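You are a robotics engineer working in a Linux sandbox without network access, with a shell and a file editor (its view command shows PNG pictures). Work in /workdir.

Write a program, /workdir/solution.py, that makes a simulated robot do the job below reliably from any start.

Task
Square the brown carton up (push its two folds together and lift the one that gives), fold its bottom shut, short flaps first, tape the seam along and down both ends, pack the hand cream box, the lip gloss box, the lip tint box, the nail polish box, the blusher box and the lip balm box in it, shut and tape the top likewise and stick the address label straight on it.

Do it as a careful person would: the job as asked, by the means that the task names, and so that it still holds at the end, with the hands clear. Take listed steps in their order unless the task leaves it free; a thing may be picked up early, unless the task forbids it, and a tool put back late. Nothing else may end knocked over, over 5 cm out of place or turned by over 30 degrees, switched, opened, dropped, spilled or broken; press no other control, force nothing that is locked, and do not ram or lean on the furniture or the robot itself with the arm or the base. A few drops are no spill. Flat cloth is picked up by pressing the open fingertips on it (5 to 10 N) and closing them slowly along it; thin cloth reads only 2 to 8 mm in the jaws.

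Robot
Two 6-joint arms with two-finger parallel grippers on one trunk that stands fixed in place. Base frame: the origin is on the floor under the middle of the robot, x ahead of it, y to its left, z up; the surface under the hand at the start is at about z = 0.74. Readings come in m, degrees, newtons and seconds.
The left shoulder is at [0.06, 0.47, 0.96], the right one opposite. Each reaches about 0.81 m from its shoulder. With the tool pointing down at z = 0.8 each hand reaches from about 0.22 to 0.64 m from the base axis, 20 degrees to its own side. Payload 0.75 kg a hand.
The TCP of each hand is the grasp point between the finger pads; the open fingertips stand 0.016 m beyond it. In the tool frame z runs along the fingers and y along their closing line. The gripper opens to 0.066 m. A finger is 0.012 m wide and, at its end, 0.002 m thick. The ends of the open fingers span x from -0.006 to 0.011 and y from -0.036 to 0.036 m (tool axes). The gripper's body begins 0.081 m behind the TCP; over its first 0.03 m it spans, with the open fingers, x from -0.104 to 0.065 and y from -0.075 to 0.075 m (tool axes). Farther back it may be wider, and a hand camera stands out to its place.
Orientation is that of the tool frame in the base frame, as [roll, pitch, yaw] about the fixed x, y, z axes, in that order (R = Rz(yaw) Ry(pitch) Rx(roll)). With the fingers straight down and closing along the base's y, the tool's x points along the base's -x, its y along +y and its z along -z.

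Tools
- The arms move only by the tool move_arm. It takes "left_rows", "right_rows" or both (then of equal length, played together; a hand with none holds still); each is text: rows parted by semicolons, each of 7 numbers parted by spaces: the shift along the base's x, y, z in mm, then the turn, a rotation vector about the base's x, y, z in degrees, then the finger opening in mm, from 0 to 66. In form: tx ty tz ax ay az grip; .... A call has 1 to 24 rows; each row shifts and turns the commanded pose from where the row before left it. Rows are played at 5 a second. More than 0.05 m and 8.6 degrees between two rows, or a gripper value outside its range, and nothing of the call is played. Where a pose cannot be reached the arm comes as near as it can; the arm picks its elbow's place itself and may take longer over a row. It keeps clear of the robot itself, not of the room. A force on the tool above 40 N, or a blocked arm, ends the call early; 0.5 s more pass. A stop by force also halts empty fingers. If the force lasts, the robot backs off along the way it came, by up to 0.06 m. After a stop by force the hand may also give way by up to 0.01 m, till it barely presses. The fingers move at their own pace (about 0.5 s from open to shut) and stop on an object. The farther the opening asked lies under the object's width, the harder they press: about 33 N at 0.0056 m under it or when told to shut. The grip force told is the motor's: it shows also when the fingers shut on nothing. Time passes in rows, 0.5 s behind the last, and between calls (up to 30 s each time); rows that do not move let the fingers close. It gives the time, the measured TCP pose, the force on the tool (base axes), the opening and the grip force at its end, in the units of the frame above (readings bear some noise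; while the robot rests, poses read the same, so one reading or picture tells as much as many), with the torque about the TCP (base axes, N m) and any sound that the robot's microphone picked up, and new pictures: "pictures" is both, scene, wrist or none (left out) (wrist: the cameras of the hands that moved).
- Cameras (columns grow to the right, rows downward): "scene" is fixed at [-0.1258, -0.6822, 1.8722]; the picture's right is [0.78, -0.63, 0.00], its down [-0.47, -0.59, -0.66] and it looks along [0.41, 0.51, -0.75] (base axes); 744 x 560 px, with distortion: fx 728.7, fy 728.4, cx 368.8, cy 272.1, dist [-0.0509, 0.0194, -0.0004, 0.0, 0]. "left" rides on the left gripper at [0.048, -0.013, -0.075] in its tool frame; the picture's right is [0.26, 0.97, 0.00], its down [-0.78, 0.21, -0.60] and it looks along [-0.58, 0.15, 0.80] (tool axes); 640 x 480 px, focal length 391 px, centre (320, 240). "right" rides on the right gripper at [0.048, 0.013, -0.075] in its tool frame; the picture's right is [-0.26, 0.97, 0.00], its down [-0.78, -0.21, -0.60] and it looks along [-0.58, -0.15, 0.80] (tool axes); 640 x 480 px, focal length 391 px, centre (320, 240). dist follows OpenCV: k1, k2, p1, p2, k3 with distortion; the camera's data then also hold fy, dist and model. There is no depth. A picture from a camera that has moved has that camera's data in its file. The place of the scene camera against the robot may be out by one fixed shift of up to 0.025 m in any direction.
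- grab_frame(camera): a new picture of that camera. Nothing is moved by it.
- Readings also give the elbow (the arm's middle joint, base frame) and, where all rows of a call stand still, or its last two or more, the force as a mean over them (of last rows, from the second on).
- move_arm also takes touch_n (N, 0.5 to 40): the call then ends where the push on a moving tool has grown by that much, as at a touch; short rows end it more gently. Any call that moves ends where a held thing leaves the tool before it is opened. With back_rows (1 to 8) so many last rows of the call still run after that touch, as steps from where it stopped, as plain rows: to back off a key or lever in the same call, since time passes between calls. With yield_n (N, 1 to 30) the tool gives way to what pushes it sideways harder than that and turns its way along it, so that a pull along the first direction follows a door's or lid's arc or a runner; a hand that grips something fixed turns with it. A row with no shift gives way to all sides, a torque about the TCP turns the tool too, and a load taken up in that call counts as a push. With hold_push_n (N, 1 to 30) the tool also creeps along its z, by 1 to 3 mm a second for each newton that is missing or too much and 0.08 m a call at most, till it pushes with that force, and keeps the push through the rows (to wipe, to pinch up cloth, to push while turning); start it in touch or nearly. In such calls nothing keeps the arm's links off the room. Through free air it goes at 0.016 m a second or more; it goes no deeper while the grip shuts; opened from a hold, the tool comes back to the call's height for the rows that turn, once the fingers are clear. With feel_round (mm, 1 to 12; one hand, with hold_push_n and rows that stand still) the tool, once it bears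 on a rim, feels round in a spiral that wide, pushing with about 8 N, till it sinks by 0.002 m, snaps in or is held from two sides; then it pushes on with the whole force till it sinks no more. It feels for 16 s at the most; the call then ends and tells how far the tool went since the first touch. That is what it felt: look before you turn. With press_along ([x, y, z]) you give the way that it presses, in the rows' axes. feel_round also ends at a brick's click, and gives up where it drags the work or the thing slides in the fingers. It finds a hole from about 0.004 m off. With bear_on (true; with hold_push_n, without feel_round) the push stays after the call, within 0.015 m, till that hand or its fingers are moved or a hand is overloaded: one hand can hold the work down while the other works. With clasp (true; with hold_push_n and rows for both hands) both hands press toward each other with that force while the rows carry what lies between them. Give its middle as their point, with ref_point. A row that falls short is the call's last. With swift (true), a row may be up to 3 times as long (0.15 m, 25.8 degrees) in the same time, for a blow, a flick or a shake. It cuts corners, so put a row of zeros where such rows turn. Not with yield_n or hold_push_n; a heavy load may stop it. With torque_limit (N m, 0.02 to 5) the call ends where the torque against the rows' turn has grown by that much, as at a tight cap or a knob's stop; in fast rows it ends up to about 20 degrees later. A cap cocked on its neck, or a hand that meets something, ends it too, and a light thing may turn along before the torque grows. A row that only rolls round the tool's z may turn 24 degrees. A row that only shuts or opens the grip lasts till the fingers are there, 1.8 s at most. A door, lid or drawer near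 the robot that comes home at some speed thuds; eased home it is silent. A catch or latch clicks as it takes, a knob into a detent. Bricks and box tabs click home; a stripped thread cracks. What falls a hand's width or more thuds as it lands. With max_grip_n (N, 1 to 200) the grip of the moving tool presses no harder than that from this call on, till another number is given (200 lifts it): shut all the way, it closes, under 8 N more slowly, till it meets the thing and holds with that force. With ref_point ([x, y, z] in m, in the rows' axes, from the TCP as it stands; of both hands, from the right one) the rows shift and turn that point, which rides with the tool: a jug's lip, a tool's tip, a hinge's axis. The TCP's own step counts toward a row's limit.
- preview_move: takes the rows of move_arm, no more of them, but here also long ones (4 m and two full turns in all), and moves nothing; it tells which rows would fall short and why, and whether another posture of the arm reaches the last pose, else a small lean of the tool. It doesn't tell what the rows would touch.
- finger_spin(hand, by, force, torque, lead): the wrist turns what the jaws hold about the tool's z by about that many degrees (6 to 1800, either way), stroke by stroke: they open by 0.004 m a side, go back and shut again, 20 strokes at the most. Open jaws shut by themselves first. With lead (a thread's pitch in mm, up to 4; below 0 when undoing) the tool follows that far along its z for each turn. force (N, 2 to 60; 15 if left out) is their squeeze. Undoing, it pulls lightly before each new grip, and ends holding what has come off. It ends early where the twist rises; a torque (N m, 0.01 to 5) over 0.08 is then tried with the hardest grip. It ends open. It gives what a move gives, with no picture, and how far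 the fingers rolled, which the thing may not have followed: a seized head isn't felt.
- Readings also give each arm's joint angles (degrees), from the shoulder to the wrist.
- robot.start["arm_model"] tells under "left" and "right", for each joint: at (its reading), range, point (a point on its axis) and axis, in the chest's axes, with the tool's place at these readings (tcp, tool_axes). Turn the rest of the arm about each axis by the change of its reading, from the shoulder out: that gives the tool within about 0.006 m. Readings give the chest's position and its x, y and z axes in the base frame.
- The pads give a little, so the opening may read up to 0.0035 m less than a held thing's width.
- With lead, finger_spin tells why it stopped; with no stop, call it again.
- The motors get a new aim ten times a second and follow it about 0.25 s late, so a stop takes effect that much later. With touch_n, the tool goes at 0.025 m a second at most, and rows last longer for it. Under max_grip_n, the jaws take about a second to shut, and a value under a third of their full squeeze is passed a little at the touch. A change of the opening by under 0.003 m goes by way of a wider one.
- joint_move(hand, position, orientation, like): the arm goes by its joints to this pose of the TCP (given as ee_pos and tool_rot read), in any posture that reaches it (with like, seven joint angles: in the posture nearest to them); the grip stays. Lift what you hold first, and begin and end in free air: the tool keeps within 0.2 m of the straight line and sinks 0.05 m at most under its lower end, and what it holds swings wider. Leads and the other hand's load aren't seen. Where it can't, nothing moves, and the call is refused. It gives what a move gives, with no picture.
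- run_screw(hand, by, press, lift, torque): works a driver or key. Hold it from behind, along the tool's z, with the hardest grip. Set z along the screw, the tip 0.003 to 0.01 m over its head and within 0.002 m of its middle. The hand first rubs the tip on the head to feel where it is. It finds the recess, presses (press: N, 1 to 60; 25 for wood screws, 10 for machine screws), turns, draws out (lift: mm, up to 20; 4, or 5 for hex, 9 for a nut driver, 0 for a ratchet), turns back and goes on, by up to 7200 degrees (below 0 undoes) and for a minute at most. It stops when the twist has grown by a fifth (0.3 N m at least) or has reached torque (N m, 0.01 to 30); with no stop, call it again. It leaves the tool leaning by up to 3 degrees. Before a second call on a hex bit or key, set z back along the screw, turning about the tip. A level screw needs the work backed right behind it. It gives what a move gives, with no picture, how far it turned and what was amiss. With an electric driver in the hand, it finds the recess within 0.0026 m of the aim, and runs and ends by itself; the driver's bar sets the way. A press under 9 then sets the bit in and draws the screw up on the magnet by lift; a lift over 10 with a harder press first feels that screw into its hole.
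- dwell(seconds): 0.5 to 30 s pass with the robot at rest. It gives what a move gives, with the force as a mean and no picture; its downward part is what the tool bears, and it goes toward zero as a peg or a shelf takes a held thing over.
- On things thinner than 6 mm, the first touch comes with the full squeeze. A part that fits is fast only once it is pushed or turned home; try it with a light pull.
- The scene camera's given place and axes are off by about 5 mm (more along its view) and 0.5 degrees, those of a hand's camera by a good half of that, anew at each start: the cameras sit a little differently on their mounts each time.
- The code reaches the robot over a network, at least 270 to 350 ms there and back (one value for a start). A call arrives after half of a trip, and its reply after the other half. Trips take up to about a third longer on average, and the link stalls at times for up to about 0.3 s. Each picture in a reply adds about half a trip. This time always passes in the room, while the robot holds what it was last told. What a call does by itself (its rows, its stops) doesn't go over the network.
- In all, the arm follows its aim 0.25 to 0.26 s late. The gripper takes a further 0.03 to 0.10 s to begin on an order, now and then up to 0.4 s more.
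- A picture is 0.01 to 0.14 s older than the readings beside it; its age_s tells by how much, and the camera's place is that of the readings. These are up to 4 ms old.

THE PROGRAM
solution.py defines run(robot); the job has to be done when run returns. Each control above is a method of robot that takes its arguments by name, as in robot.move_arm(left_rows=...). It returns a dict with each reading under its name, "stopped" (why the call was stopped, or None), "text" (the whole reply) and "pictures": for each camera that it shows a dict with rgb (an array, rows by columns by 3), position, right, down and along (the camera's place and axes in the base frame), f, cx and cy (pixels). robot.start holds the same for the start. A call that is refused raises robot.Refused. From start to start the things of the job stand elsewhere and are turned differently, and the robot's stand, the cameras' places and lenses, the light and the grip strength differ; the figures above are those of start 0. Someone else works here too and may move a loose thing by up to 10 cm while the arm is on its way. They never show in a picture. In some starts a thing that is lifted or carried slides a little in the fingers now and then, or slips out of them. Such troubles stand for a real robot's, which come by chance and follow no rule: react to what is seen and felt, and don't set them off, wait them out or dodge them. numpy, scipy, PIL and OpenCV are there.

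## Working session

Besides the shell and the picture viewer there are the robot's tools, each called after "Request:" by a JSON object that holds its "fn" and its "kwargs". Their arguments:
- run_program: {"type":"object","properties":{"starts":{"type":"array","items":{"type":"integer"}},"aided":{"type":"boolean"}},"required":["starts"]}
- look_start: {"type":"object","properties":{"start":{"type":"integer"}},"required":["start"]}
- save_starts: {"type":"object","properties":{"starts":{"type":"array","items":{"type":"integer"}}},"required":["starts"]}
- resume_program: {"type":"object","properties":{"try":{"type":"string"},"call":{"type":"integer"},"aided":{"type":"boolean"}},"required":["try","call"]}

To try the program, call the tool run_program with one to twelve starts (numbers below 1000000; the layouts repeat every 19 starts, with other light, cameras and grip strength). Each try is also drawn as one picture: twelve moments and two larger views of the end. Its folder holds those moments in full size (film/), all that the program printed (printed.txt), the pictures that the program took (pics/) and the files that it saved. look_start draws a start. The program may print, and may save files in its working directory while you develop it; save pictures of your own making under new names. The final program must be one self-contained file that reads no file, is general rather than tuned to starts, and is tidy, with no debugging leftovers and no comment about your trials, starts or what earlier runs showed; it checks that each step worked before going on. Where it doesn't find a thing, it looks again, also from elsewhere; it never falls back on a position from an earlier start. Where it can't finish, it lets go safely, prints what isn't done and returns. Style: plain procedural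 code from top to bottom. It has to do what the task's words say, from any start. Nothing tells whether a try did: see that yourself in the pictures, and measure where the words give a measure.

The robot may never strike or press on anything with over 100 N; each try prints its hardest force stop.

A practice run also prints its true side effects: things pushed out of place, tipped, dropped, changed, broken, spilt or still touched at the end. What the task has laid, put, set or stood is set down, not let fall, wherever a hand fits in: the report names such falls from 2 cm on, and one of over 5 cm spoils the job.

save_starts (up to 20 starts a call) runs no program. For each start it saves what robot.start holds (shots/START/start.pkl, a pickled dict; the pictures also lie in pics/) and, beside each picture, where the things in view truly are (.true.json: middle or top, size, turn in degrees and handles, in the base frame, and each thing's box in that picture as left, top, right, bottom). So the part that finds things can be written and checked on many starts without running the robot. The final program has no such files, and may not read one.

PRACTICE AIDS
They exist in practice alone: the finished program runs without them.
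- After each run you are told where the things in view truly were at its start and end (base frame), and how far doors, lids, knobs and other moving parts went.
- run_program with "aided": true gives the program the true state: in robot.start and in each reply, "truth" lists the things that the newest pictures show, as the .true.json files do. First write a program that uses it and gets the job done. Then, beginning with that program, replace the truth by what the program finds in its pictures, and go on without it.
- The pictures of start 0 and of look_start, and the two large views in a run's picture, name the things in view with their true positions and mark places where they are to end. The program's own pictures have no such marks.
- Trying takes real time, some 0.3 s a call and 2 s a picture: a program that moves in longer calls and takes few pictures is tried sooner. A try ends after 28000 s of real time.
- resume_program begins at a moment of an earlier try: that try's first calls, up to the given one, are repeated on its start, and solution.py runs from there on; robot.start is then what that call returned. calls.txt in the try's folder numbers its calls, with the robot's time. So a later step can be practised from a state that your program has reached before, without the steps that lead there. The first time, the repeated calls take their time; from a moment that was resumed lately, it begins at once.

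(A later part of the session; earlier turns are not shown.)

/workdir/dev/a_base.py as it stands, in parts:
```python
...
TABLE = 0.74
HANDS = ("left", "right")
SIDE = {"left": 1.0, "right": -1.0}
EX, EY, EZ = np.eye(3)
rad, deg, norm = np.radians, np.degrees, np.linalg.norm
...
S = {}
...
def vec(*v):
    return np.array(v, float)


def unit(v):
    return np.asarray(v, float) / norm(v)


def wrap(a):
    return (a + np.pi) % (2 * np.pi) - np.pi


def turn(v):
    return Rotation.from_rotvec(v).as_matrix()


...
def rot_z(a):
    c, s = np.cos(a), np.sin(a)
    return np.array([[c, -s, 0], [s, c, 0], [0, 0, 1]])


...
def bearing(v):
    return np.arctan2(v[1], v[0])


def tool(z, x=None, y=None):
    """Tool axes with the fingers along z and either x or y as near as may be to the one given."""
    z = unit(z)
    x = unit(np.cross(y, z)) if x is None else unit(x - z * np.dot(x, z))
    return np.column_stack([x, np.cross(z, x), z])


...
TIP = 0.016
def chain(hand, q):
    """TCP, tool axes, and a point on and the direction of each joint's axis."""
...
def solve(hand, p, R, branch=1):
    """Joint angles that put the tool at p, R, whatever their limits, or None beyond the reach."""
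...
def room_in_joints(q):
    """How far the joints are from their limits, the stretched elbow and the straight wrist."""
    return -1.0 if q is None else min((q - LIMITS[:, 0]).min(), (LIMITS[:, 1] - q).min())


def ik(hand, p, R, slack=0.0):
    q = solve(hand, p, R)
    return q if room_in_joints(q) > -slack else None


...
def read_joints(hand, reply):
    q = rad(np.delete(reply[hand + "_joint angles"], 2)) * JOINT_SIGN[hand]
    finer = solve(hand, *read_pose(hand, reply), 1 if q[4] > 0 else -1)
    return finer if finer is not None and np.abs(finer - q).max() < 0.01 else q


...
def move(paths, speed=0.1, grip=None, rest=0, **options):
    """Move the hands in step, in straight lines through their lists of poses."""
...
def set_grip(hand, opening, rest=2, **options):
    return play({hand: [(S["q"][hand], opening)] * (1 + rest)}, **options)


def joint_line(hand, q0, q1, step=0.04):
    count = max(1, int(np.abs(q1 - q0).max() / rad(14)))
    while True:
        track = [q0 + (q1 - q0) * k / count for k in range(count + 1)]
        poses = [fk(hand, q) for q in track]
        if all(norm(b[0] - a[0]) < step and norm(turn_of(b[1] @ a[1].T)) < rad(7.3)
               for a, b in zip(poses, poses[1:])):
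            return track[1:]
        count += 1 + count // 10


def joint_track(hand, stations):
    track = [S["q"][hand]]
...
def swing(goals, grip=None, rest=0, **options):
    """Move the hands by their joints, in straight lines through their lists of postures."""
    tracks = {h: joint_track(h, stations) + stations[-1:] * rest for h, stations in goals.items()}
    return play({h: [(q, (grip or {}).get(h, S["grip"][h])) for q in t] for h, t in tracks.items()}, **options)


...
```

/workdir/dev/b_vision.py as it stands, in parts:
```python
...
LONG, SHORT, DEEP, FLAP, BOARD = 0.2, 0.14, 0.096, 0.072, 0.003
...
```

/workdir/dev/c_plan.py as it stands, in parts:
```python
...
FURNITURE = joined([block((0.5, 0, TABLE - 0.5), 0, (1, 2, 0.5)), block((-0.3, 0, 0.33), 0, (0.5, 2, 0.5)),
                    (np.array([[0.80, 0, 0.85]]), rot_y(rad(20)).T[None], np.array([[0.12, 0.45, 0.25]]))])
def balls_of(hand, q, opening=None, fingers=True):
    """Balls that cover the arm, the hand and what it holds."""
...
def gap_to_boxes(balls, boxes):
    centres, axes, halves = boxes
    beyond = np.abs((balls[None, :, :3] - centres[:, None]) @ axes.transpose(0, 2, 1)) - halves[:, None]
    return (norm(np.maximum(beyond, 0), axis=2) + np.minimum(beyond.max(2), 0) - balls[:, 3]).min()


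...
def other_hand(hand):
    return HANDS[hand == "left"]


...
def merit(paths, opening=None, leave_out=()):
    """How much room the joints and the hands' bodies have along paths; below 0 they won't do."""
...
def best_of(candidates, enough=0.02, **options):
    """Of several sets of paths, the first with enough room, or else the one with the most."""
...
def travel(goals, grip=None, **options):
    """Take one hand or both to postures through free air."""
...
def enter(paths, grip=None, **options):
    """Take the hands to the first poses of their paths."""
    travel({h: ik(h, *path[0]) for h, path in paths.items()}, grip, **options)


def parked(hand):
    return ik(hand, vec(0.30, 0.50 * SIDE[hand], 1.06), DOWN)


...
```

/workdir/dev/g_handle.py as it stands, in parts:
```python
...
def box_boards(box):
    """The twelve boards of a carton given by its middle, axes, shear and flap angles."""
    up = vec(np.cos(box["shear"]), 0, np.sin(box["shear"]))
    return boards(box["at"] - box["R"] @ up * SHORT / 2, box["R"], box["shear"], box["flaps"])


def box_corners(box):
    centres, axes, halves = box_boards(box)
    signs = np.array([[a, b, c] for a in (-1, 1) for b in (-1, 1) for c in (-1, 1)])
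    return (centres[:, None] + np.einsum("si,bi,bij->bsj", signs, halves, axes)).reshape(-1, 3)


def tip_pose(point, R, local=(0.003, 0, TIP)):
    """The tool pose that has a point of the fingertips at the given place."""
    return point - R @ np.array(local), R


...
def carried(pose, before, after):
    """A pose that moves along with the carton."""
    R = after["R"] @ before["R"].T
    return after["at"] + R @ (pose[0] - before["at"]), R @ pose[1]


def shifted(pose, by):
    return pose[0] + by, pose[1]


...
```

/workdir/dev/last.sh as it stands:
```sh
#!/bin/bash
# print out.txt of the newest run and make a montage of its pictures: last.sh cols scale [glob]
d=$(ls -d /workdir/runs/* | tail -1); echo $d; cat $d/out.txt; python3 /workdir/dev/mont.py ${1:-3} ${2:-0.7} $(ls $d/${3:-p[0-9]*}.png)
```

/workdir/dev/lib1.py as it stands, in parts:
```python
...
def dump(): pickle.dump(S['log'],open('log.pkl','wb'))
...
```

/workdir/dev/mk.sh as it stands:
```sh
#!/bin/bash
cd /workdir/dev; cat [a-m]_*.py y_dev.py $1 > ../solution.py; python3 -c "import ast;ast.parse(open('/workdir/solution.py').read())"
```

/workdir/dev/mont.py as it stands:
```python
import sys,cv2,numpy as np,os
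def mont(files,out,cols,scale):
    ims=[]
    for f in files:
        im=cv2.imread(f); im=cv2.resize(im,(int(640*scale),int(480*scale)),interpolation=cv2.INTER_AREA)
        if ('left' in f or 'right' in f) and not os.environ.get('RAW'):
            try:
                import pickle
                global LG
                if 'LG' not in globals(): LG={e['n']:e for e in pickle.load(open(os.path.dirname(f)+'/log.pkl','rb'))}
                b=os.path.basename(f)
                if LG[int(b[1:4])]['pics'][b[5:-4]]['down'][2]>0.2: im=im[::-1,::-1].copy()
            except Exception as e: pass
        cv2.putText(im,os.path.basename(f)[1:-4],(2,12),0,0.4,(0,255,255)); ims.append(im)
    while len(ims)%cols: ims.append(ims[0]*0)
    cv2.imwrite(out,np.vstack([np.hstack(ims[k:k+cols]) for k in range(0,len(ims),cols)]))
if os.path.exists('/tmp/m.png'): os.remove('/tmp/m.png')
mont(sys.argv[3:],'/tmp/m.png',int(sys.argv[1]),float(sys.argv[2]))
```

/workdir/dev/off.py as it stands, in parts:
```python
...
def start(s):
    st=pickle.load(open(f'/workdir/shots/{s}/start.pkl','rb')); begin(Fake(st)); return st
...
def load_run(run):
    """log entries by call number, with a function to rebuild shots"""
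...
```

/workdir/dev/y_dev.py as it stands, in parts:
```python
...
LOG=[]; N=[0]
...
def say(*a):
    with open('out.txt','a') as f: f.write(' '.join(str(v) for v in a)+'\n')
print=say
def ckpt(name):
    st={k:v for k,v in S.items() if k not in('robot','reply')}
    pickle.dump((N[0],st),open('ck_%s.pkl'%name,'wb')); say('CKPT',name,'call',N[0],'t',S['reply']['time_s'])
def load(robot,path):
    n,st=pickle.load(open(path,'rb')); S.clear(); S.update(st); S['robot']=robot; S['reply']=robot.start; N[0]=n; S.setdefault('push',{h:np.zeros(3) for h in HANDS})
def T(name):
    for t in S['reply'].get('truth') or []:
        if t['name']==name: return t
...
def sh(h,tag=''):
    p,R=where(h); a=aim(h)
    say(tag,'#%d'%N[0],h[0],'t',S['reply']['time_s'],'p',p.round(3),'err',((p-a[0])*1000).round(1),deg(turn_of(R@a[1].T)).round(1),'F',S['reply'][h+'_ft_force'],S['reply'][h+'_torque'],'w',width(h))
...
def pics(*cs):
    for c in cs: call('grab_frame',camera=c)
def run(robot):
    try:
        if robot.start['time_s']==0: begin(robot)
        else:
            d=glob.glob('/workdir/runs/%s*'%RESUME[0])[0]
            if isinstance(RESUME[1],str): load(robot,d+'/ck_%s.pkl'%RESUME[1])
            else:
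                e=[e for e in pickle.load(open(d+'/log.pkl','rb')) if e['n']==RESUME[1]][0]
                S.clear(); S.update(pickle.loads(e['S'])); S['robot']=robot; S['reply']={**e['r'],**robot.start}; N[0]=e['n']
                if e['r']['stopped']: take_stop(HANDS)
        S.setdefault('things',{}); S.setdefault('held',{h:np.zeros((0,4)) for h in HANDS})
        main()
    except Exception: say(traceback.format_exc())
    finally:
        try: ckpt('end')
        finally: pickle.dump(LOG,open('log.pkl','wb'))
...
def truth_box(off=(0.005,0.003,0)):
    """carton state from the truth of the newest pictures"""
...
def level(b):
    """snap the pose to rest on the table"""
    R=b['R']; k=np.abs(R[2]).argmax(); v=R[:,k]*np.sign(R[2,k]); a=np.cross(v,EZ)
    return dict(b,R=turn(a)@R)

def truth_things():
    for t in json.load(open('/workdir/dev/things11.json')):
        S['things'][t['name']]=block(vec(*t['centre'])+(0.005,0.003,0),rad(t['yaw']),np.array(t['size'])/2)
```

Request:
{"fn": "resume_program", "kwargs": {"try": "023_start11", "call": 54, "aided": true}}

```text
start 11: the program ran to its end; ended at 156 s after 13 calls; force stops 0; side effects: none; picture: runs/025_start11/film.png
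truly, at the start (base frame, m): brown carton middle [0.466, 0.104, 0.742], turned -91.0 degrees; hand cream box middle [0.587, 0.385, 0.762], turned -92.0 degrees; brown carton inside top [0.424, 0.105, 0.813], turned -91.0 degrees; lip gloss box middle [0.589, 0.46, 0.758], turned -92.0 degrees; lip tint box middle [0.445, 0.313, 0.759], turned -92.0 degrees; nail polish box middle [0.585, 0.31, 0.762], turned -92.0 degrees; blusher box middle [0.447, 0.388, 0.757], turned -92.0 degrees; lip balm box middle [0.449, 0.463, 0.758], turned -92.0 degrees; address label middle [0.441, -0.398, 0.82], turned -84.0 degrees; brown carton back bottom flap middle [0.379, -0.034, 0.751], turned to 0.0 degrees (shut 90.0, open 0.0); brown carton front bottom flap middle [0.382, 0.106, 0.742], turned to 0.0 degrees (shut 90.0, open 0.0); brown carton right bottom flap middle [0.382, -0.064, 0.744], turned to -0.0 degrees (shut 90.0, open 0.0); brown carton left bottom flap middle [0.387, 0.136, 0.748], turned to 0.0 degrees (shut 90.0, open 0.0); brown carton back wall middle [0.463, -0.036, 0.751], turned to 178.0 degrees (shut 90.0, open 0.0); brown carton right wall middle [0.462, -0.067, 0.744], turned to 2.0 degrees (shut 90.0, open 0.0); brown carton left wall middle [0.467, 0.134, 0.748], turned to 2.0 degrees (shut 90.0, open 0.0)
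truly, at the end (base frame, m): brown carton middle [0.404, 0.037, 0.742], turned -99.0 degrees; hand cream box middle [0.587, 0.385, 0.762], turned -92.0 degrees; lip gloss box middle [0.589, 0.46, 0.758], turned -92.0 degrees; lip tint box middle [0.445, 0.313, 0.759], turned -92.0 degrees; nail polish box middle [0.585, 0.31, 0.762], turned -92.0 degrees; blusher box middle [0.447, 0.388, 0.757], turned -92.0 degrees; lip balm box middle [0.449, 0.463, 0.758], turned -92.0 degrees; address label middle [0.441, -0.398, 0.82], turned -84.0 degrees; brown carton left wall middle [0.417, 0.115, 0.811], turned to 71.1 degrees (shut 90.0, open 0.0); brown carton right top flap middle [0.463, -0.098, 0.809], turned to 0.3 degrees (shut 90.0, open 0.0); brown carton left top flap middle [0.496, 0.102, 0.811], turned to 0.0 degrees (shut 90.0, open 0.0); brown carton right wall middle [0.384, -0.086, 0.809], turned to 71.1 degrees (shut 90.0, open 0.0); brown carton left bottom flap middle [0.338, 0.128, 0.811], turned to 0.0 degrees (shut 90.0, open 0.0); red tape gun middle [0.462, -0.255, 0.774], turned 6.0 degrees; brown carton back top flap middle [0.48, -0.021, 0.878], turned to 0.0 degrees (shut 90.0, open 0.0); brown carton back wall middle [0.397, -0.007, 0.878], turned to 108.9 degrees (shut 90.0, open 0.0)
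truly, parts that move: brown carton back bottom flap turns from 90 (shut) to 0 (open) degrees: 0 at the start, 0 to 0 on the way, 0 at the end; brown carton front bottom flap turns from 90 (shut) to 0 (open) degrees: 0 at the start, 0 to 1.2 on the way, 1.2 at the end; brown carton right bottom flap turns from 90 (shut) to 0 (open) degrees: -0 at the start, -0 to -0 on the way, -0 at the end; brown carton left bottom flap turns from 90 (shut) to 0 (open) degrees: 0 at the start, 0 to 0 on the way, 0 at the end; brown carton back wall turns from 90 (shut) to 0 (open) degrees: 178 at the start, 88.3 to 178 on the way, 108.9 at the end; brown carton right wall turns from 90 (shut) to 0 (open) degrees: 2 at the start, 2 to 91.7 on the way, 71.1 at the end; brown carton left wall turns from 90 (shut) to 0 (open) degrees: 2 at the start, 2 to 71.1 on the way, 71.1 at the end; brown carton back top flap turns from 90 (shut) to 0 (open) degrees: 0 at the start, 0 to 0 on the way, 0 at the end
```

```bash
cd /workdir/dev; ./last.sh 2 0.8 | cut -c1-130
```

```text
/workdir/runs/025_start11
   box [0.477 0.125 0.814] X [-0.05 -1.    0.  ] Y [ 1.   -0.05 -0.  ] shear 92 flaps [ 0. -0.  0.  0.  0.  0.  0.  0.] rms 0.6
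 #58 l t 144.2 p [0.489 0.245 0.85 ] err [9.5 2.5 9.2] [ 1.2 -0.2 -0.2] F [-2.3, 5.2, 3.2] [0.14, 0.0, 0.17] w 0.0499
 #58 r t 144.2 p [0.47  0.006 0.836] err [ 3.5 -3.  -5.1] [ 0.6  0.1 -0.8] F [-2.5, -10.7, 2.6] [0.19, 0.02, 0.14] w 0.0499
   box [0.48  0.124 0.813] X [-0.05 -1.   -0.  ] Y [ 1.   -0.05  0.  ] shear 88 flaps [ 0. -0.  0.  0.  0.  0.  0.  0.] rms 0.6
 #59 l t 145.3 p [0.488 0.244 0.866] err [8.1 1.6 6.5] [ 1.4  0.2 -0.3] F [6.7, 5.5, -7.7] [0.23, -0.09, 0.23] w 0.0499
 #59 r t 145.3 p [0.47  0.005 0.85 ] err [  3.   -3.8 -10.9] [ 0.5  1.1 -1.3] F [4.4, -2.2, -7.9] [0.23, 0.14, -0.07] w 0.0499
   box [0.479 0.124 0.829] X [-0.05 -1.   -0.01] Y [ 1.   -0.05  0.  ] shear 86 flaps [ 0. -0.  0.  0.  0.  0.  0.  0.] rms 0.7
 #60 l t 147.0 p [0.473 0.2   0.909] err [ -1.6 -11.5  10. ] [ 0.5  0.1 -2.2] F [-9.4, 3.7, 1.0] [0.05, -0.11, 0.29] w 0.0499
 #60 r t 147.0 p [ 0.454 -0.015  0.89 ] err [-11.5   8.1 -10.2] [0.3 0.5 0.7] F [-0.5, -0.9, -9.0] [0.06, -0.09, -0.3] w 0.05
   box [0.465 0.097 0.868] X [-0.23 -0.95  0.21] Y [ 0.92 -0.14  0.37] shear 58 flaps [ 1. -0.  0.  0.  0.  0.  0.  0.] rms 0.6
 #61 l t 148.7 p [0.467 0.169 0.926] err [ -1.4 -11.    9.4] [ 0.  -0.  -2.3] F [-10.8, 4.2, 1.6] [0.18, -0.15, 0.12] w 0.0499
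 #61 r t 148.7 p [ 0.451 -0.044  0.914] err [-10.9  10.   -4.3] [ 0.3 -0.3  0.7] F [-12.3, -7.9, 0.1] [-0.01, -0.21, -0.2] w 0.05
   box [0.449 0.073 0.87 ] X [-0.33 -0.92  0.22] Y [ 0.89 -0.23  0.39] shear 56 flaps [ 1. -0.  0.  0.  0.  0.  0.  0.] rms 0.5
 #62 l t 150.3 p [0.459 0.139 0.921] err [-0.9 -9.8  9.9] [-0.5 -0.1 -1.8] F [-11.7, 5.5, 2.5] [0.22, -0.17, 0.13] w 0.0499
 #62 r t 150.3 p [ 0.448 -0.076  0.908] err [-8.7  9.7 -4.8] [-0.  -0.2  0.6] F [-13.3, -7.4, 1.4] [-0.13, -0.23, -0.15] w 0.05
   box [0.421 0.048 0.862] X [-0.36 -0.89  0.27] Y [ 0.92 -0.3   0.25] shear 57 flaps [ 1. -0.  0.  0.  0.  0.  0.  0.] rms 0.7
 #63 l t 152.0 p [0.447 0.109 0.894] err [ 0.6 -8.8 11.1] [-0.9 -0.3 -1.5] F [-12.7, 5.7, 3.6] [0.24, -0.16, 0.16] w 0.0498
 #63 r t 152.0 p [ 0.439 -0.106  0.879] err [-8.6 10.4 -5. ] [-0.2 -0.6  0.9] F [-14.3, -6.4, 3.1] [-0.17, -0.3, -0.12] w 0.05
   box [0.398 0.018 0.845] X [-0.24 -0.91  0.34] Y [ 0.97 -0.25  0.  ] shear 55 flaps [ 1. -0.  0.  0.  0.  0.  0.  0.] rms 0.6
 #64 l t 153.2 p [0.446 0.107 0.876] err [ -0.9 -10.8  13.6] [-1.3  0.2 -1.7] F [-11.7, 6.5, 5.0] [-0.13, 0.13, -0.18] w 0.0498
 #64 r t 153.2 p [ 0.44  -0.107  0.861] err [-7.8  9.8 -3.4] [ 0.1 -0.7  0.8] F [-7.2, -5.5, 3.3] [-0.05, 0.11, 0.38] w 0.05
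   box [0.397 0.014 0.843] X [-0.23 -0.91  0.34] Y [ 0.97 -0.25  0.  ] shear 52 flaps [ 1. -0.  0.  0.  0.  0.  0.  0.] rms 0.6
   box [0.405 0.018 0.81 ] X [-0.16 -0.99 -0.  ] Y [ 0.99 -0.16 -0.  ] shear 71 flaps [ 1. -0.  0.  0.  0.  0.  0.  0.] rms 0.6
[0.42 0.   0.86]
CKPT end call 67 t 154.9
```

```bash
cd /workdir/dev
cat > x16.py <<'E'
RESUME=('007_start11','cal')
def main():
    rng=np.random.default_rng(1); D=[]
    def ok(h,q):
        b=balls_of(h,q); return room_in_joints(q)>0.08 and (b[:,2]-b[:,3]).min()>0.86 and gap_to_boxes(b,FURNITURE)>0.03 and (b[:,1]*SIDE[h]-b[:,3]).min()>0.01 and b[:,0].min()>0.1
    for k in range(110):
        g={}
        for h in HANDS:
            while True:
                q=S['q'][h]+rng.normal(size=6)*rad([12,14,16,45,22,45])*(1 if k%2==0 else rng.choice([0.01,0.03,0.1]))
                if abs(q[0])<1.1 and q[1]>-0.3 and q[2]<2.3 and all(ok(h,S['q'][h]+(q-S['q'][h])*t) for t in (0.25,0.5,0.75,1)): break
            g[h]=[q]
        swing(g,rest=1)
E
./mk.sh x16.py; timeout 100 python3 mock.py | tail -3
```

```text
(no output)
```

Request:
{"fn": "resume_program", "kwargs": {"try": "007_start11", "call": 15}}

```text
start 11: the simulator could not run this start; take another
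```

```bash
cd /workdir/dev; ls ../runs | tail -3; ps aux | grep -c "mock.py"; python3 - <<'E'
exec(open('off.py').read())
start(11)
for h in HANDS:
    b=balls_of(h,parked(h)); print(h,deg(parked(h)).round(),(b[:,2]-b[:,3]).min(),gap_to_boxes(b,FURNITURE),b[:,0].min())
E
```

```text
024_start11
025_start11
026_start11
1
left [  7. -22. 112.   0.  90.   7.] 1.0430000000000001 0.23352035404115457 0.0023171707917054654
right [ -7. -22. 112.   0.  90.  -7.] 1.0430000000000001 0.23352035404115457 0.0023171707917054654
```

```bash
cd /workdir/dev
python3 - <<'E'
s=open('y_dev.py').read()
s=s.replace('''def run(robot):
    try:''','''def watchdog():
    import threading
    def watch():
        n,t=N[0],time.process_time()
        while True:
            time.sleep(2)
            if N[0]!=n: n,t=N[0],time.process_time()
            if time.process_time()-t>150 or N[0]>2500: say('WATCHDOG'); pickle.dump(LOG,open('log.pkl','wb')); os._exit(3)
    threading.Thread(target=watch,daemon=True).start()
def run(robot):
    watchdog()
    try:''')
open('y_dev.py','w').write(s)
s=open('a_base.py').read()
s=s.replace('''    while True:
        track = [q0 + (q1 - q0) * k / count for k in range(count + 1)]''','''    for _ in range(60):
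        track = [q0 + (q1 - q0) * k / count for k in range(count + 1)]''').replace('''            return track[1:]
        count += 1 + count // 10
''','''            break
        count += 1 + count // 10
    return track[1:]
''')
open('a_base.py','w').write(s)
E
grep -n "while" [a-m]_*.py
cat > x16.py <<'E'
RESUME=('007_start11','cal')
def main():
    rng=np.random.default_rng(1)
    def ok(h,q):
        b=balls_of(h,q); return room_in_joints(q)>0.08 and (b[:,2]-b[:,3]).min()>0.86 and gap_to_boxes(b,FURNITURE)>0.03 and (b[:,1]*SIDE[h]-b[:,3]).min()>0.01 and b[:-6,0].min()>0.17
    for k in range(80):
        g={}
        for h in HANDS:
            for _ in range(300):
                q=S['q'][h]+rng.normal(size=6)*rad([12,14,16,45,22,45])*(1 if k%2==0 else rng.choice([0.01,0.03,0.1]))
                if abs(q[0])<1.1 and q[1]>-0.45 and q[2]<2.3 and all(ok(h,S['q'][h]+(q-S['q'][h])*t) for t in (0.25,0.5,0.75,1)): g[h]=[q]; break
        if g: swing(g,rest=1)
E
./mk.sh x16.py; time timeout 100 python3 mock.py | tail -3
```

```text
CKPT end call 95 t 193.8

real	0m1.207s
user	0m1.347s
sys	0m0.056s
```

Request:
{"fn": "resume_program", "kwargs": {"try": "007_start11", "call": 15}}

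```text
start 11: the program ran to its end; ended at 242 s after 80 calls; force stops 0; side effects: none; picture: runs/027_start11/film.png
truly, at the start (base frame, m): brown carton middle [0.466, 0.104, 0.742], turned -91.0 degrees; hand cream box middle [0.587, 0.385, 0.762], turned -92.0 degrees; brown carton inside top [0.424, 0.105, 0.813], turned -91.0 degrees; lip gloss box middle [0.589, 0.46, 0.758], turned -92.0 degrees; lip tint box middle [0.445, 0.313, 0.759], turned -92.0 degrees; nail polish box middle [0.585, 0.31, 0.762], turned -92.0 degrees; blusher box middle [0.447, 0.388, 0.757], turned -92.0 degrees; lip balm box middle [0.449, 0.463, 0.758], turned -92.0 degrees; address label middle [0.441, -0.398, 0.82], turned -84.0 degrees; brown carton back bottom flap middle [0.379, -0.034, 0.751], turned to 0.0 degrees (shut 90.0, open 0.0); brown carton front bottom flap middle [0.382, 0.106, 0.742], turned to 0.0 degrees (shut 90.0, open 0.0); brown carton right bottom flap middle [0.382, -0.064, 0.744], turned to -0.0 degrees (shut 90.0, open 0.0); brown carton left bottom flap middle [0.387, 0.136, 0.748], turned to 0.0 degrees (shut 90.0, open 0.0); brown carton back wall middle [0.463, -0.036, 0.751], turned to 178.0 degrees (shut 90.0, open 0.0); brown carton right wall middle [0.462, -0.067, 0.744], turned to 2.0 degrees (shut 90.0, open 0.0); brown carton left wall middle [0.467, 0.134, 0.748], turned to 2.0 degrees (shut 90.0, open 0.0)
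truly, at the end (base frame, m): brown carton middle [0.466, 0.104, 0.742], turned -91.0 degrees; hand cream box middle [0.587, 0.385, 0.762], turned -92.0 degrees; brown carton inside top [0.424, 0.105, 0.813], turned -91.0 degrees; lip gloss box middle [0.589, 0.46, 0.758], turned -92.0 degrees; lip tint box middle [0.445, 0.313, 0.759], turned -92.0 degrees; nail polish box middle [0.585, 0.31, 0.762], turned -92.0 degrees; blusher box middle [0.447, 0.388, 0.757], turned -92.0 degrees; lip balm box middle [0.449, 0.463, 0.758], turned -92.0 degrees; address label middle [0.441, -0.398, 0.82], turned -84.0 degrees; red tape gun middle [0.462, -0.255, 0.774], turned 6.0 degrees; white tool tray middle [0.478, -0.324, 0.746], turned -84.0 degrees; brown carton right wall middle [0.462, -0.067, 0.744], turned to 2.0 degrees (shut 90.0, open 0.0); label feeder middle [0.466, -0.396, 0.782], turned -84.0 degrees; brown carton back wall middle [0.463, -0.036, 0.751], turned to 178.0 degrees (shut 90.0, open 0.0); brown carton right top flap middle [0.542, -0.068, 0.744], turned to -0.0 degrees (shut 90.0, open 0.0); brown carton back bottom flap middle [0.379, -0.034, 0.751], turned to 0.0 degrees (shut 90.0, open 0.0)
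truly, parts that move: brown carton back bottom flap turns from 90 (shut) to 0 (open) degrees: 0 at the start, 0 to 0 on the way, 0 at the end; brown carton front bottom flap turns from 90 (shut) to 0 (open) degrees: 0 at the start, 0 to 0 on the way, 0 at the end; brown carton right bottom flap turns from 90 (shut) to 0 (open) degrees: -0 at the start, -0 to -0 on the way, -0 at the end; brown carton left bottom flap turns from 90 (shut) to 0 (open) degrees: 0 at the start, 0 to 0 on the way, 0 at the end; brown carton back wall turns from 90 (shut) to 0 (open) degrees: 178 at the start, 178 to 178 on the way, 178 at the end; brown carton right wall turns from 90 (shut) to 0 (open) degrees: 2 at the start, 2 to 2 on the way, 2 at the end; brown carton left wall turns from 90 (shut) to 0 (open) degrees: 2 at the start, 2 to 2 on the way, 2 at the end; brown carton left top flap turns from 90 (shut) to 0 (open) degrees: 0 at the start, 0 to 0 on the way, 0 at the end
```

```bash
cd /workdir/dev; cat > z_sag.py <<'E'
exec(open('/workdir/dev/off.py').read())
d=sorted(glob.glob('/workdir/runs/*'))[-1]; print(open(d+'/out.txt').read()[-600:])
L,_=load_run(d.split('/')[-1][:3]); rows=[]
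for n,e in L.items():
    if e['r']['stopped'] or 'out of reach' in e['r']['text']: continue
    for h in HANDS:
        qc=solve(h,*e['command'][h]); qm=read_joints(h,e['r']); rows.append((h,qm,qm-qc,e['drag'][h],qm+e['offset'][h]-e['q'][h],n))
def feats(h,q):
    p,R,P,A=chain(h,q); F=np.zeros((6,6))
    for i,(at,j) in enumerate(((P[2],2),(P[3],3),(P[3]+0.1*R[:,2],6))): F[:j,i]=-np.cross(A,at-P)[:j,2]
    F[:,3]=-np.cross(A,R[:,0]*0.1)[:,2]
    return F
for j in range(6):
    X=np.array([[*feats(h,q)[j][:4],dr[j],1] for h,q,e,dr,_,n in rows]); y=deg(np.array([r[2][j] for r in rows]))
    c=np.linalg.lstsq(X.T@X+1e-4*np.eye(6),X.T@y,rcond=None)[0]; r=y-X@c
    big=np.array([r_[5]%2==0 for r_ in rows])
    print(j,c.round(2),'rms',r.std().round(2),r[big].std().round(2),'max',abs(r).max().round(2),'old rms',deg(np.sqrt(np.mean([r[4][j]**2 for r in rows]))).round(2))
E
python3 z_sag.py
```

```text
CKPT end call 95 t 241.9

0 [ 0.    0.    0.    0.   -0.12 -0.02] rms 0.19 0.19 max 0.56 old rms 0.19
1 [ 0.88  1.19  0.98 -0.34 -0.53 -0.22] rms 0.25 0.25 max 0.61 old rms 0.26
2 [ 0.    0.67  1.25 -0.   -0.35  0.1 ] rms 0.35 0.34 max 1.19 old rms 0.35
3 [ 0.    0.    3.66 -0.38 -0.17  0.06] rms 0.27 0.28 max 1.41 old rms 0.31
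4 [ 0.    0.    2.69 -0.41 -0.2   0.01] rms 0.24 0.23 max 0.83 old rms 0.25
5 [ 0.    0.   -0.   -0.42 -0.18 -0.13] rms 0.32 0.32 max 1.49 old rms 0.36
```

```bash
cd /workdir/dev; sed -i 's/^SAG = .*/SAG = rad([0, 1.0, 1.15, 4.2, 3.2, 0])/; s/^FRICTION = .*/FRICTION = rad([0.12, 0.53, 0.35, 0.17, 0.2, 0.18])/' a_base.py
cat >> g_handle.py <<'E'


def hinge(box, flap):
    """A flap's hinge: its middle, and the directions along it, along the open flap and into the carton."""
    centres, axes, _ = box_boards(dict(box, flaps=np.zeros(8)))
    along, out, inward = axes[4 + flap]
    return centres[4 + flap] - out * FLAP / 2, along, out, inward


def resting(box, gap=0.0):
    """The carton raised or lowered until its lowest corner is a gap above the table."""
    return dict(box, at=box["at"] + EZ * (TABLE + gap - box_corners(box)[:, 2].min()))


def stand_up(place, yaw):
    """Pinch the uppermost flap that faces the robot and stand the lying carton on its other end."""
    box = S["box"]
    flap = max(range(8), key=lambda k: hinge(box, k)[0][2] - hinge(box, k)[2][0])
    middle, along, out, inward = hinge(box, flap)
    axis = unit(np.cross(out, EZ))
    stations = []
    for share, gap in ((0.1, 0.003), (0.4, 0.006), (0.7, 0.01), (1, 0.015), (1, -0.003)):
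        R = rot_z(share * wrap(yaw - bearing(axis))) @ turn(axis * share * np.pi / 2) @ box["R"]
        stations.append(resting(dict(box, R=R, at=box["at"] + share * (place - box["at"])), gap))
    candidates = []
    for skew in rad([20, -20, 35, -35, 5, -5, 48, -48]):
        for h in sorted(HANDS, key=lambda h: -SIDE[h] * (middle[1] - 0.02)):
            for flip in (1, -1):
                R = tool(along * np.sin(skew) - out * np.cos(skew), y=flip * inward)
                grasp = tip_pose(middle + out * (FLAP - 0.024), R)
                way = [shifted(grasp, -0.045 * R[:, 2]), grasp] + [carried(grasp, box, s) for s in stations]
                candidates.append({h: way + [shifted(way[-1], -0.045 * way[-1][1][:, 2])]})
    paths = best_of(candidates, leave_out=("carton",))
    (h, path), = paths.items()
    travel({h: ik(h, *path[0]), other_hand(h): parked(other_hand(h))}, {h: 0.04})
    move({h: path[1:2]}, 0.06)
    set_grip(h, 0)
    sh(h); truth_box()
    for pose in path[2:-1]:
        move({h: [pose]}, 0.1); pics('scene'); sh(h); truth_box()
    set_grip(h, 0.05)
    move({h: path[-1:]}, 0.06)
    S["box"] = resting(stations[-1])


def upper_flaps(box):
    """The short and the long flaps at the end of the carton that is up."""
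    first = 0 if box["R"][2, 1] < 0 else 4
    return (first + 1, first + 3), (first, first + 2)


def on_flap(box, flap, angle, radius):
    """A point on the outer face of a flap folded by an angle."""
    middle, _, out, inward = hinge(box, flap)
    c, s = np.cos(angle), np.sin(angle)
    return middle + radius * (out * c + inward * s) + BOARD / 2 * (out * s - inward * c)


def fold_short_flaps():
    """Push both short flaps in at once, and on past their place, so that they stay shut."""
    box = S["box"]
    flaps = dict(zip(HANDS, sorted(upper_flaps(box)[0], key=lambda k: -hinge(box, k)[0][1])))
    steps = ((-25, 0.055), (0, 0.055), (25, 0.054), (45, 0.052), (65, 0.049), (90, 0.044), (110, 0.04), (125, 0.038),
             (140, 0.036))
    paths = {}
    for h, flap in flaps.items():
        inward = hinge(box, flap)[3]
        R = tool(inward * np.sin(rad(30)) - EZ * np.cos(rad(30)), x=-inward)
        paths[h] = [tip_pose(on_flap(box, flap, rad(a), r), R, (-0.002 + 0.01 * np.clip(a - 40, 0, 50) / 50, 0, TIP))
                    for a, r in steps]
    say(merit(paths, 0.0, ("carton",)))
    enter(paths, {h: 0.0 for h in HANDS})
    for k in range(1, len(steps)):
        move({h: [paths[h][k]] for h in HANDS}, 0.05); sh('left'); sh('right'); truth_box()
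    pics('scene')
    move({h: [shifted(paths[h][-1], -0.13 * paths[h][-1][1][:, 2])] for h in HANDS}, 0.06, pictures='both'); truth_box()
E
cat > x15.py <<'E'
RESUME=('023_start11',54)
def main():
    truth_things(); S['box']=b=level(truth_box())
    stand_up(vec(0.42,0.03,0.86),np.pi/2)
    pics('scene'); b=level(truth_box()); say(S['box']['at'])
    if 'MOCK' not in globals(): S['box']=b
    ckpt('stood')
    fold_short_flaps()
E
./mk.sh x15.py; time timeout 100 python3 mock.py | grep -v "box \[" | tail -12 | cut -c1-150; cat > tq.py <<'E'
import pickle,numpy as np,sys
tr=pickle.load(open('/tmp/mock/trace.pkl','rb'))
last={}
for n,q,w in tr: last[n]=q
for n,q in last.items(): print(n,np.degrees(q['left']).round().astype(int),np.degrees(q['right']).round().astype(int))
E
python3 tq.py
```

```text
    ~~~~^^
  File "/workdir/solution.py", line 1142, in main
    stand_up(vec(0.42,0.03,0.86),np.pi/2)
    ~~~~~~~~^^^^^^^^^^^^^^^^^^^^^^^^^^^^^
  File "/workdir/solution.py", line 987, in stand_up
    paths = best_of(candidates, leave_out=("carton",))
  File "/workdir/solution.py", line 723, in best_of
    raise Unfinished("the hands have no room for their next move")
Unfinished: the hands have no room for their next move

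CKPT end call 54 t 1

real	0m0.773s
user	0m0.734s
sys	0m0.094s
```

```bash
cd /workdir/dev; ls -la; wc -l *.py
```

```text
total 776
drwxr-xr-x 2 agent agent   4096 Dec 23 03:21 .
drwxr-xr-x 7 agent agent   4096 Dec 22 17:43 ..
-rw-r--r-- 1 agent agent  10923 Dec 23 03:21 a_base.py
-rw-r--r-- 1 agent agent  16050 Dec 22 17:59 b_vision.py
-rw-r--r-- 1 agent agent   7777 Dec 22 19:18 c_plan.py
-rw-r--r-- 1 agent agent 518067 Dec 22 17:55 cal1.pkl
-rw-r--r-- 1 agent agent   3074 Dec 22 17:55 cal1.py
-rw-r--r-- 1 agent agent   1703 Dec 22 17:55 cal2.py
-rw-r--r-- 1 agent agent   1063 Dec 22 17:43 e1.py
-rw-r--r-- 1 agent agent   1178 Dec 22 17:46 e2.py
-rw-r--r-- 1 agent agent   1249 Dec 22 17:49 e3.py
-rw-r--r-- 1 agent agent   2565 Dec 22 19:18 e_survey.py
-rw-r--r-- 1 agent agent   1373 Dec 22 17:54 fit1.py
-rw-r--r-- 1 agent agent    459 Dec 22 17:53 fit1b.py
-rw-r--r-- 1 agent agent    559 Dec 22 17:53 fit1c.py
-rw-r--r-- 1 agent agent   1205 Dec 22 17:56 fit2.py
-rw-r--r-- 1 agent agent   7235 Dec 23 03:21 g_handle.py
-rw-r--r-- 1 agent agent    756 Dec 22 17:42 kin0.py
-rwxr-xr-x 1 agent agent    245 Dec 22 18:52 last.sh
-rw-r--r-- 1 agent agent   1047 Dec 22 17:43 lib0.py
-rw-r--r-- 1 agent agent   5840 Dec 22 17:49 lib1.py
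-rwxr-xr-x 1 agent agent    145 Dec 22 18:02 mk.sh
-rw-r--r-- 1 agent agent   3541 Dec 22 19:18 mock.py
-rw-r--r-- 1 agent agent    985 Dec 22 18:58 mont.py
-rw-r--r-- 1 agent agent   1491 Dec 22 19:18 off.py
-rw-r--r-- 1 agent agent  11214 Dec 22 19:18 old_a_base.txt
-rw-r--r-- 1 agent agent    604 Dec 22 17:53 ov1.py
-rw-r--r-- 1 agent agent    265 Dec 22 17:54 ov2.py
-rw-r--r-- 1 agent agent    639 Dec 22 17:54 ov3.py
-rw-r--r-- 1 agent agent    675 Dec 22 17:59 t1.py
-rw-r--r-- 1 agent agent    656 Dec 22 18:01 t2.py
-rw-r--r-- 1 agent agent   1628 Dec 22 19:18 things11.json
-rw-r--r-- 1 agent agent    974 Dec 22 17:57 tips.py
-rw-r--r-- 1 agent agent    233 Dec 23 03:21 tq.py
-rw-r--r-- 1 agent agent   3187 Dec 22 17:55 vis.py
-rw-r--r-- 1 agent agent   1545 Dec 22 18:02 x1.py
-rw-r--r-- 1 agent agent   1065 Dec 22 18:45 x10.py
-rw-r--r-- 1 agent agent    998 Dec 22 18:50 x11.py
-rw-r--r-- 1 agent agent   1605 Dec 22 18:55 x12.py
-rw-r--r-- 1 agent agent   1255 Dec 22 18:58 x13.py
-rw-r--r-- 1 agent agent    910 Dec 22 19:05 x14.py
-rw-r--r-- 1 agent agent    275 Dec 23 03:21 x15.py
-rw-r--r-- 1 agent agent    664 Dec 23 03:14 x16.py
-rw-r--r-- 1 agent agent   1620 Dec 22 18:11 x2.py
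-rw-r--r-- 1 agent agent   1419 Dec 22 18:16 x3.py
-rw-r--r-- 1 agent agent   1395 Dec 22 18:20 x4.py
-rw-r--r-- 1 agent agent    967 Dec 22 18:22 x5.py
-rw-r--r-- 1 agent agent    846 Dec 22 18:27 x6.py
-rw-r--r-- 1 agent agent   1892 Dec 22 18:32 x7.py
-rw-r--r-- 1 agent agent   1356 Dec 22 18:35 x8.py
-rw-r--r-- 1 agent agent   1253 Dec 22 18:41 x9.py
-rw-r--r-- 1 agent agent   5829 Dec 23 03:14 y_dev.py
-rw-r--r-- 1 agent agent    812 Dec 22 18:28 z_g1.py
-rw-r--r-- 1 agent agent   1469 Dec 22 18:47 z_g2.py
-rw-r--r-- 1 agent agent   1644 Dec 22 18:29 z_k.py
-rw-r--r-- 1 agent agent   1048 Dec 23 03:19 z_sag.py
   313 a_base.py
   319 b_vision.py
   185 c_plan.py
    34 cal1.py
    28 cal2.py
    20 e1.py
    27 e2.py
    25 e3.py
    55 e_survey.py
    25 fit1.py
     8 fit1b.py
     9 fit1c.py
    16 fit2.py
   158 g_handle.py
    19 kin0.py
    16 lib0.py
   112 lib1.py
    55 mock.py
    18 mont.py
    27 off.py
     9 ov1.py
     5 ov2.py
    10 ov3.py
    10 t1.py
    11 t2.py
    14 tips.py
     5 tq.py
    64 vis.py
    24 x1.py
    19 x10.py
    16 x11.py
    27 x12.py
    24 x13.py
    18 x14.py
     8 x15.py
    12 x16.py
    23 x2.py
    23 x3.py
    24 x4.py
    18 x5.py
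    18 x6.py
    35 x7.py
    26 x8.py
    17 x9.py
   108 y_dev.py
    16 z_g1.py
    20 z_g2.py
    28 z_k.py
    17 z_sag.py
  2118 total
```

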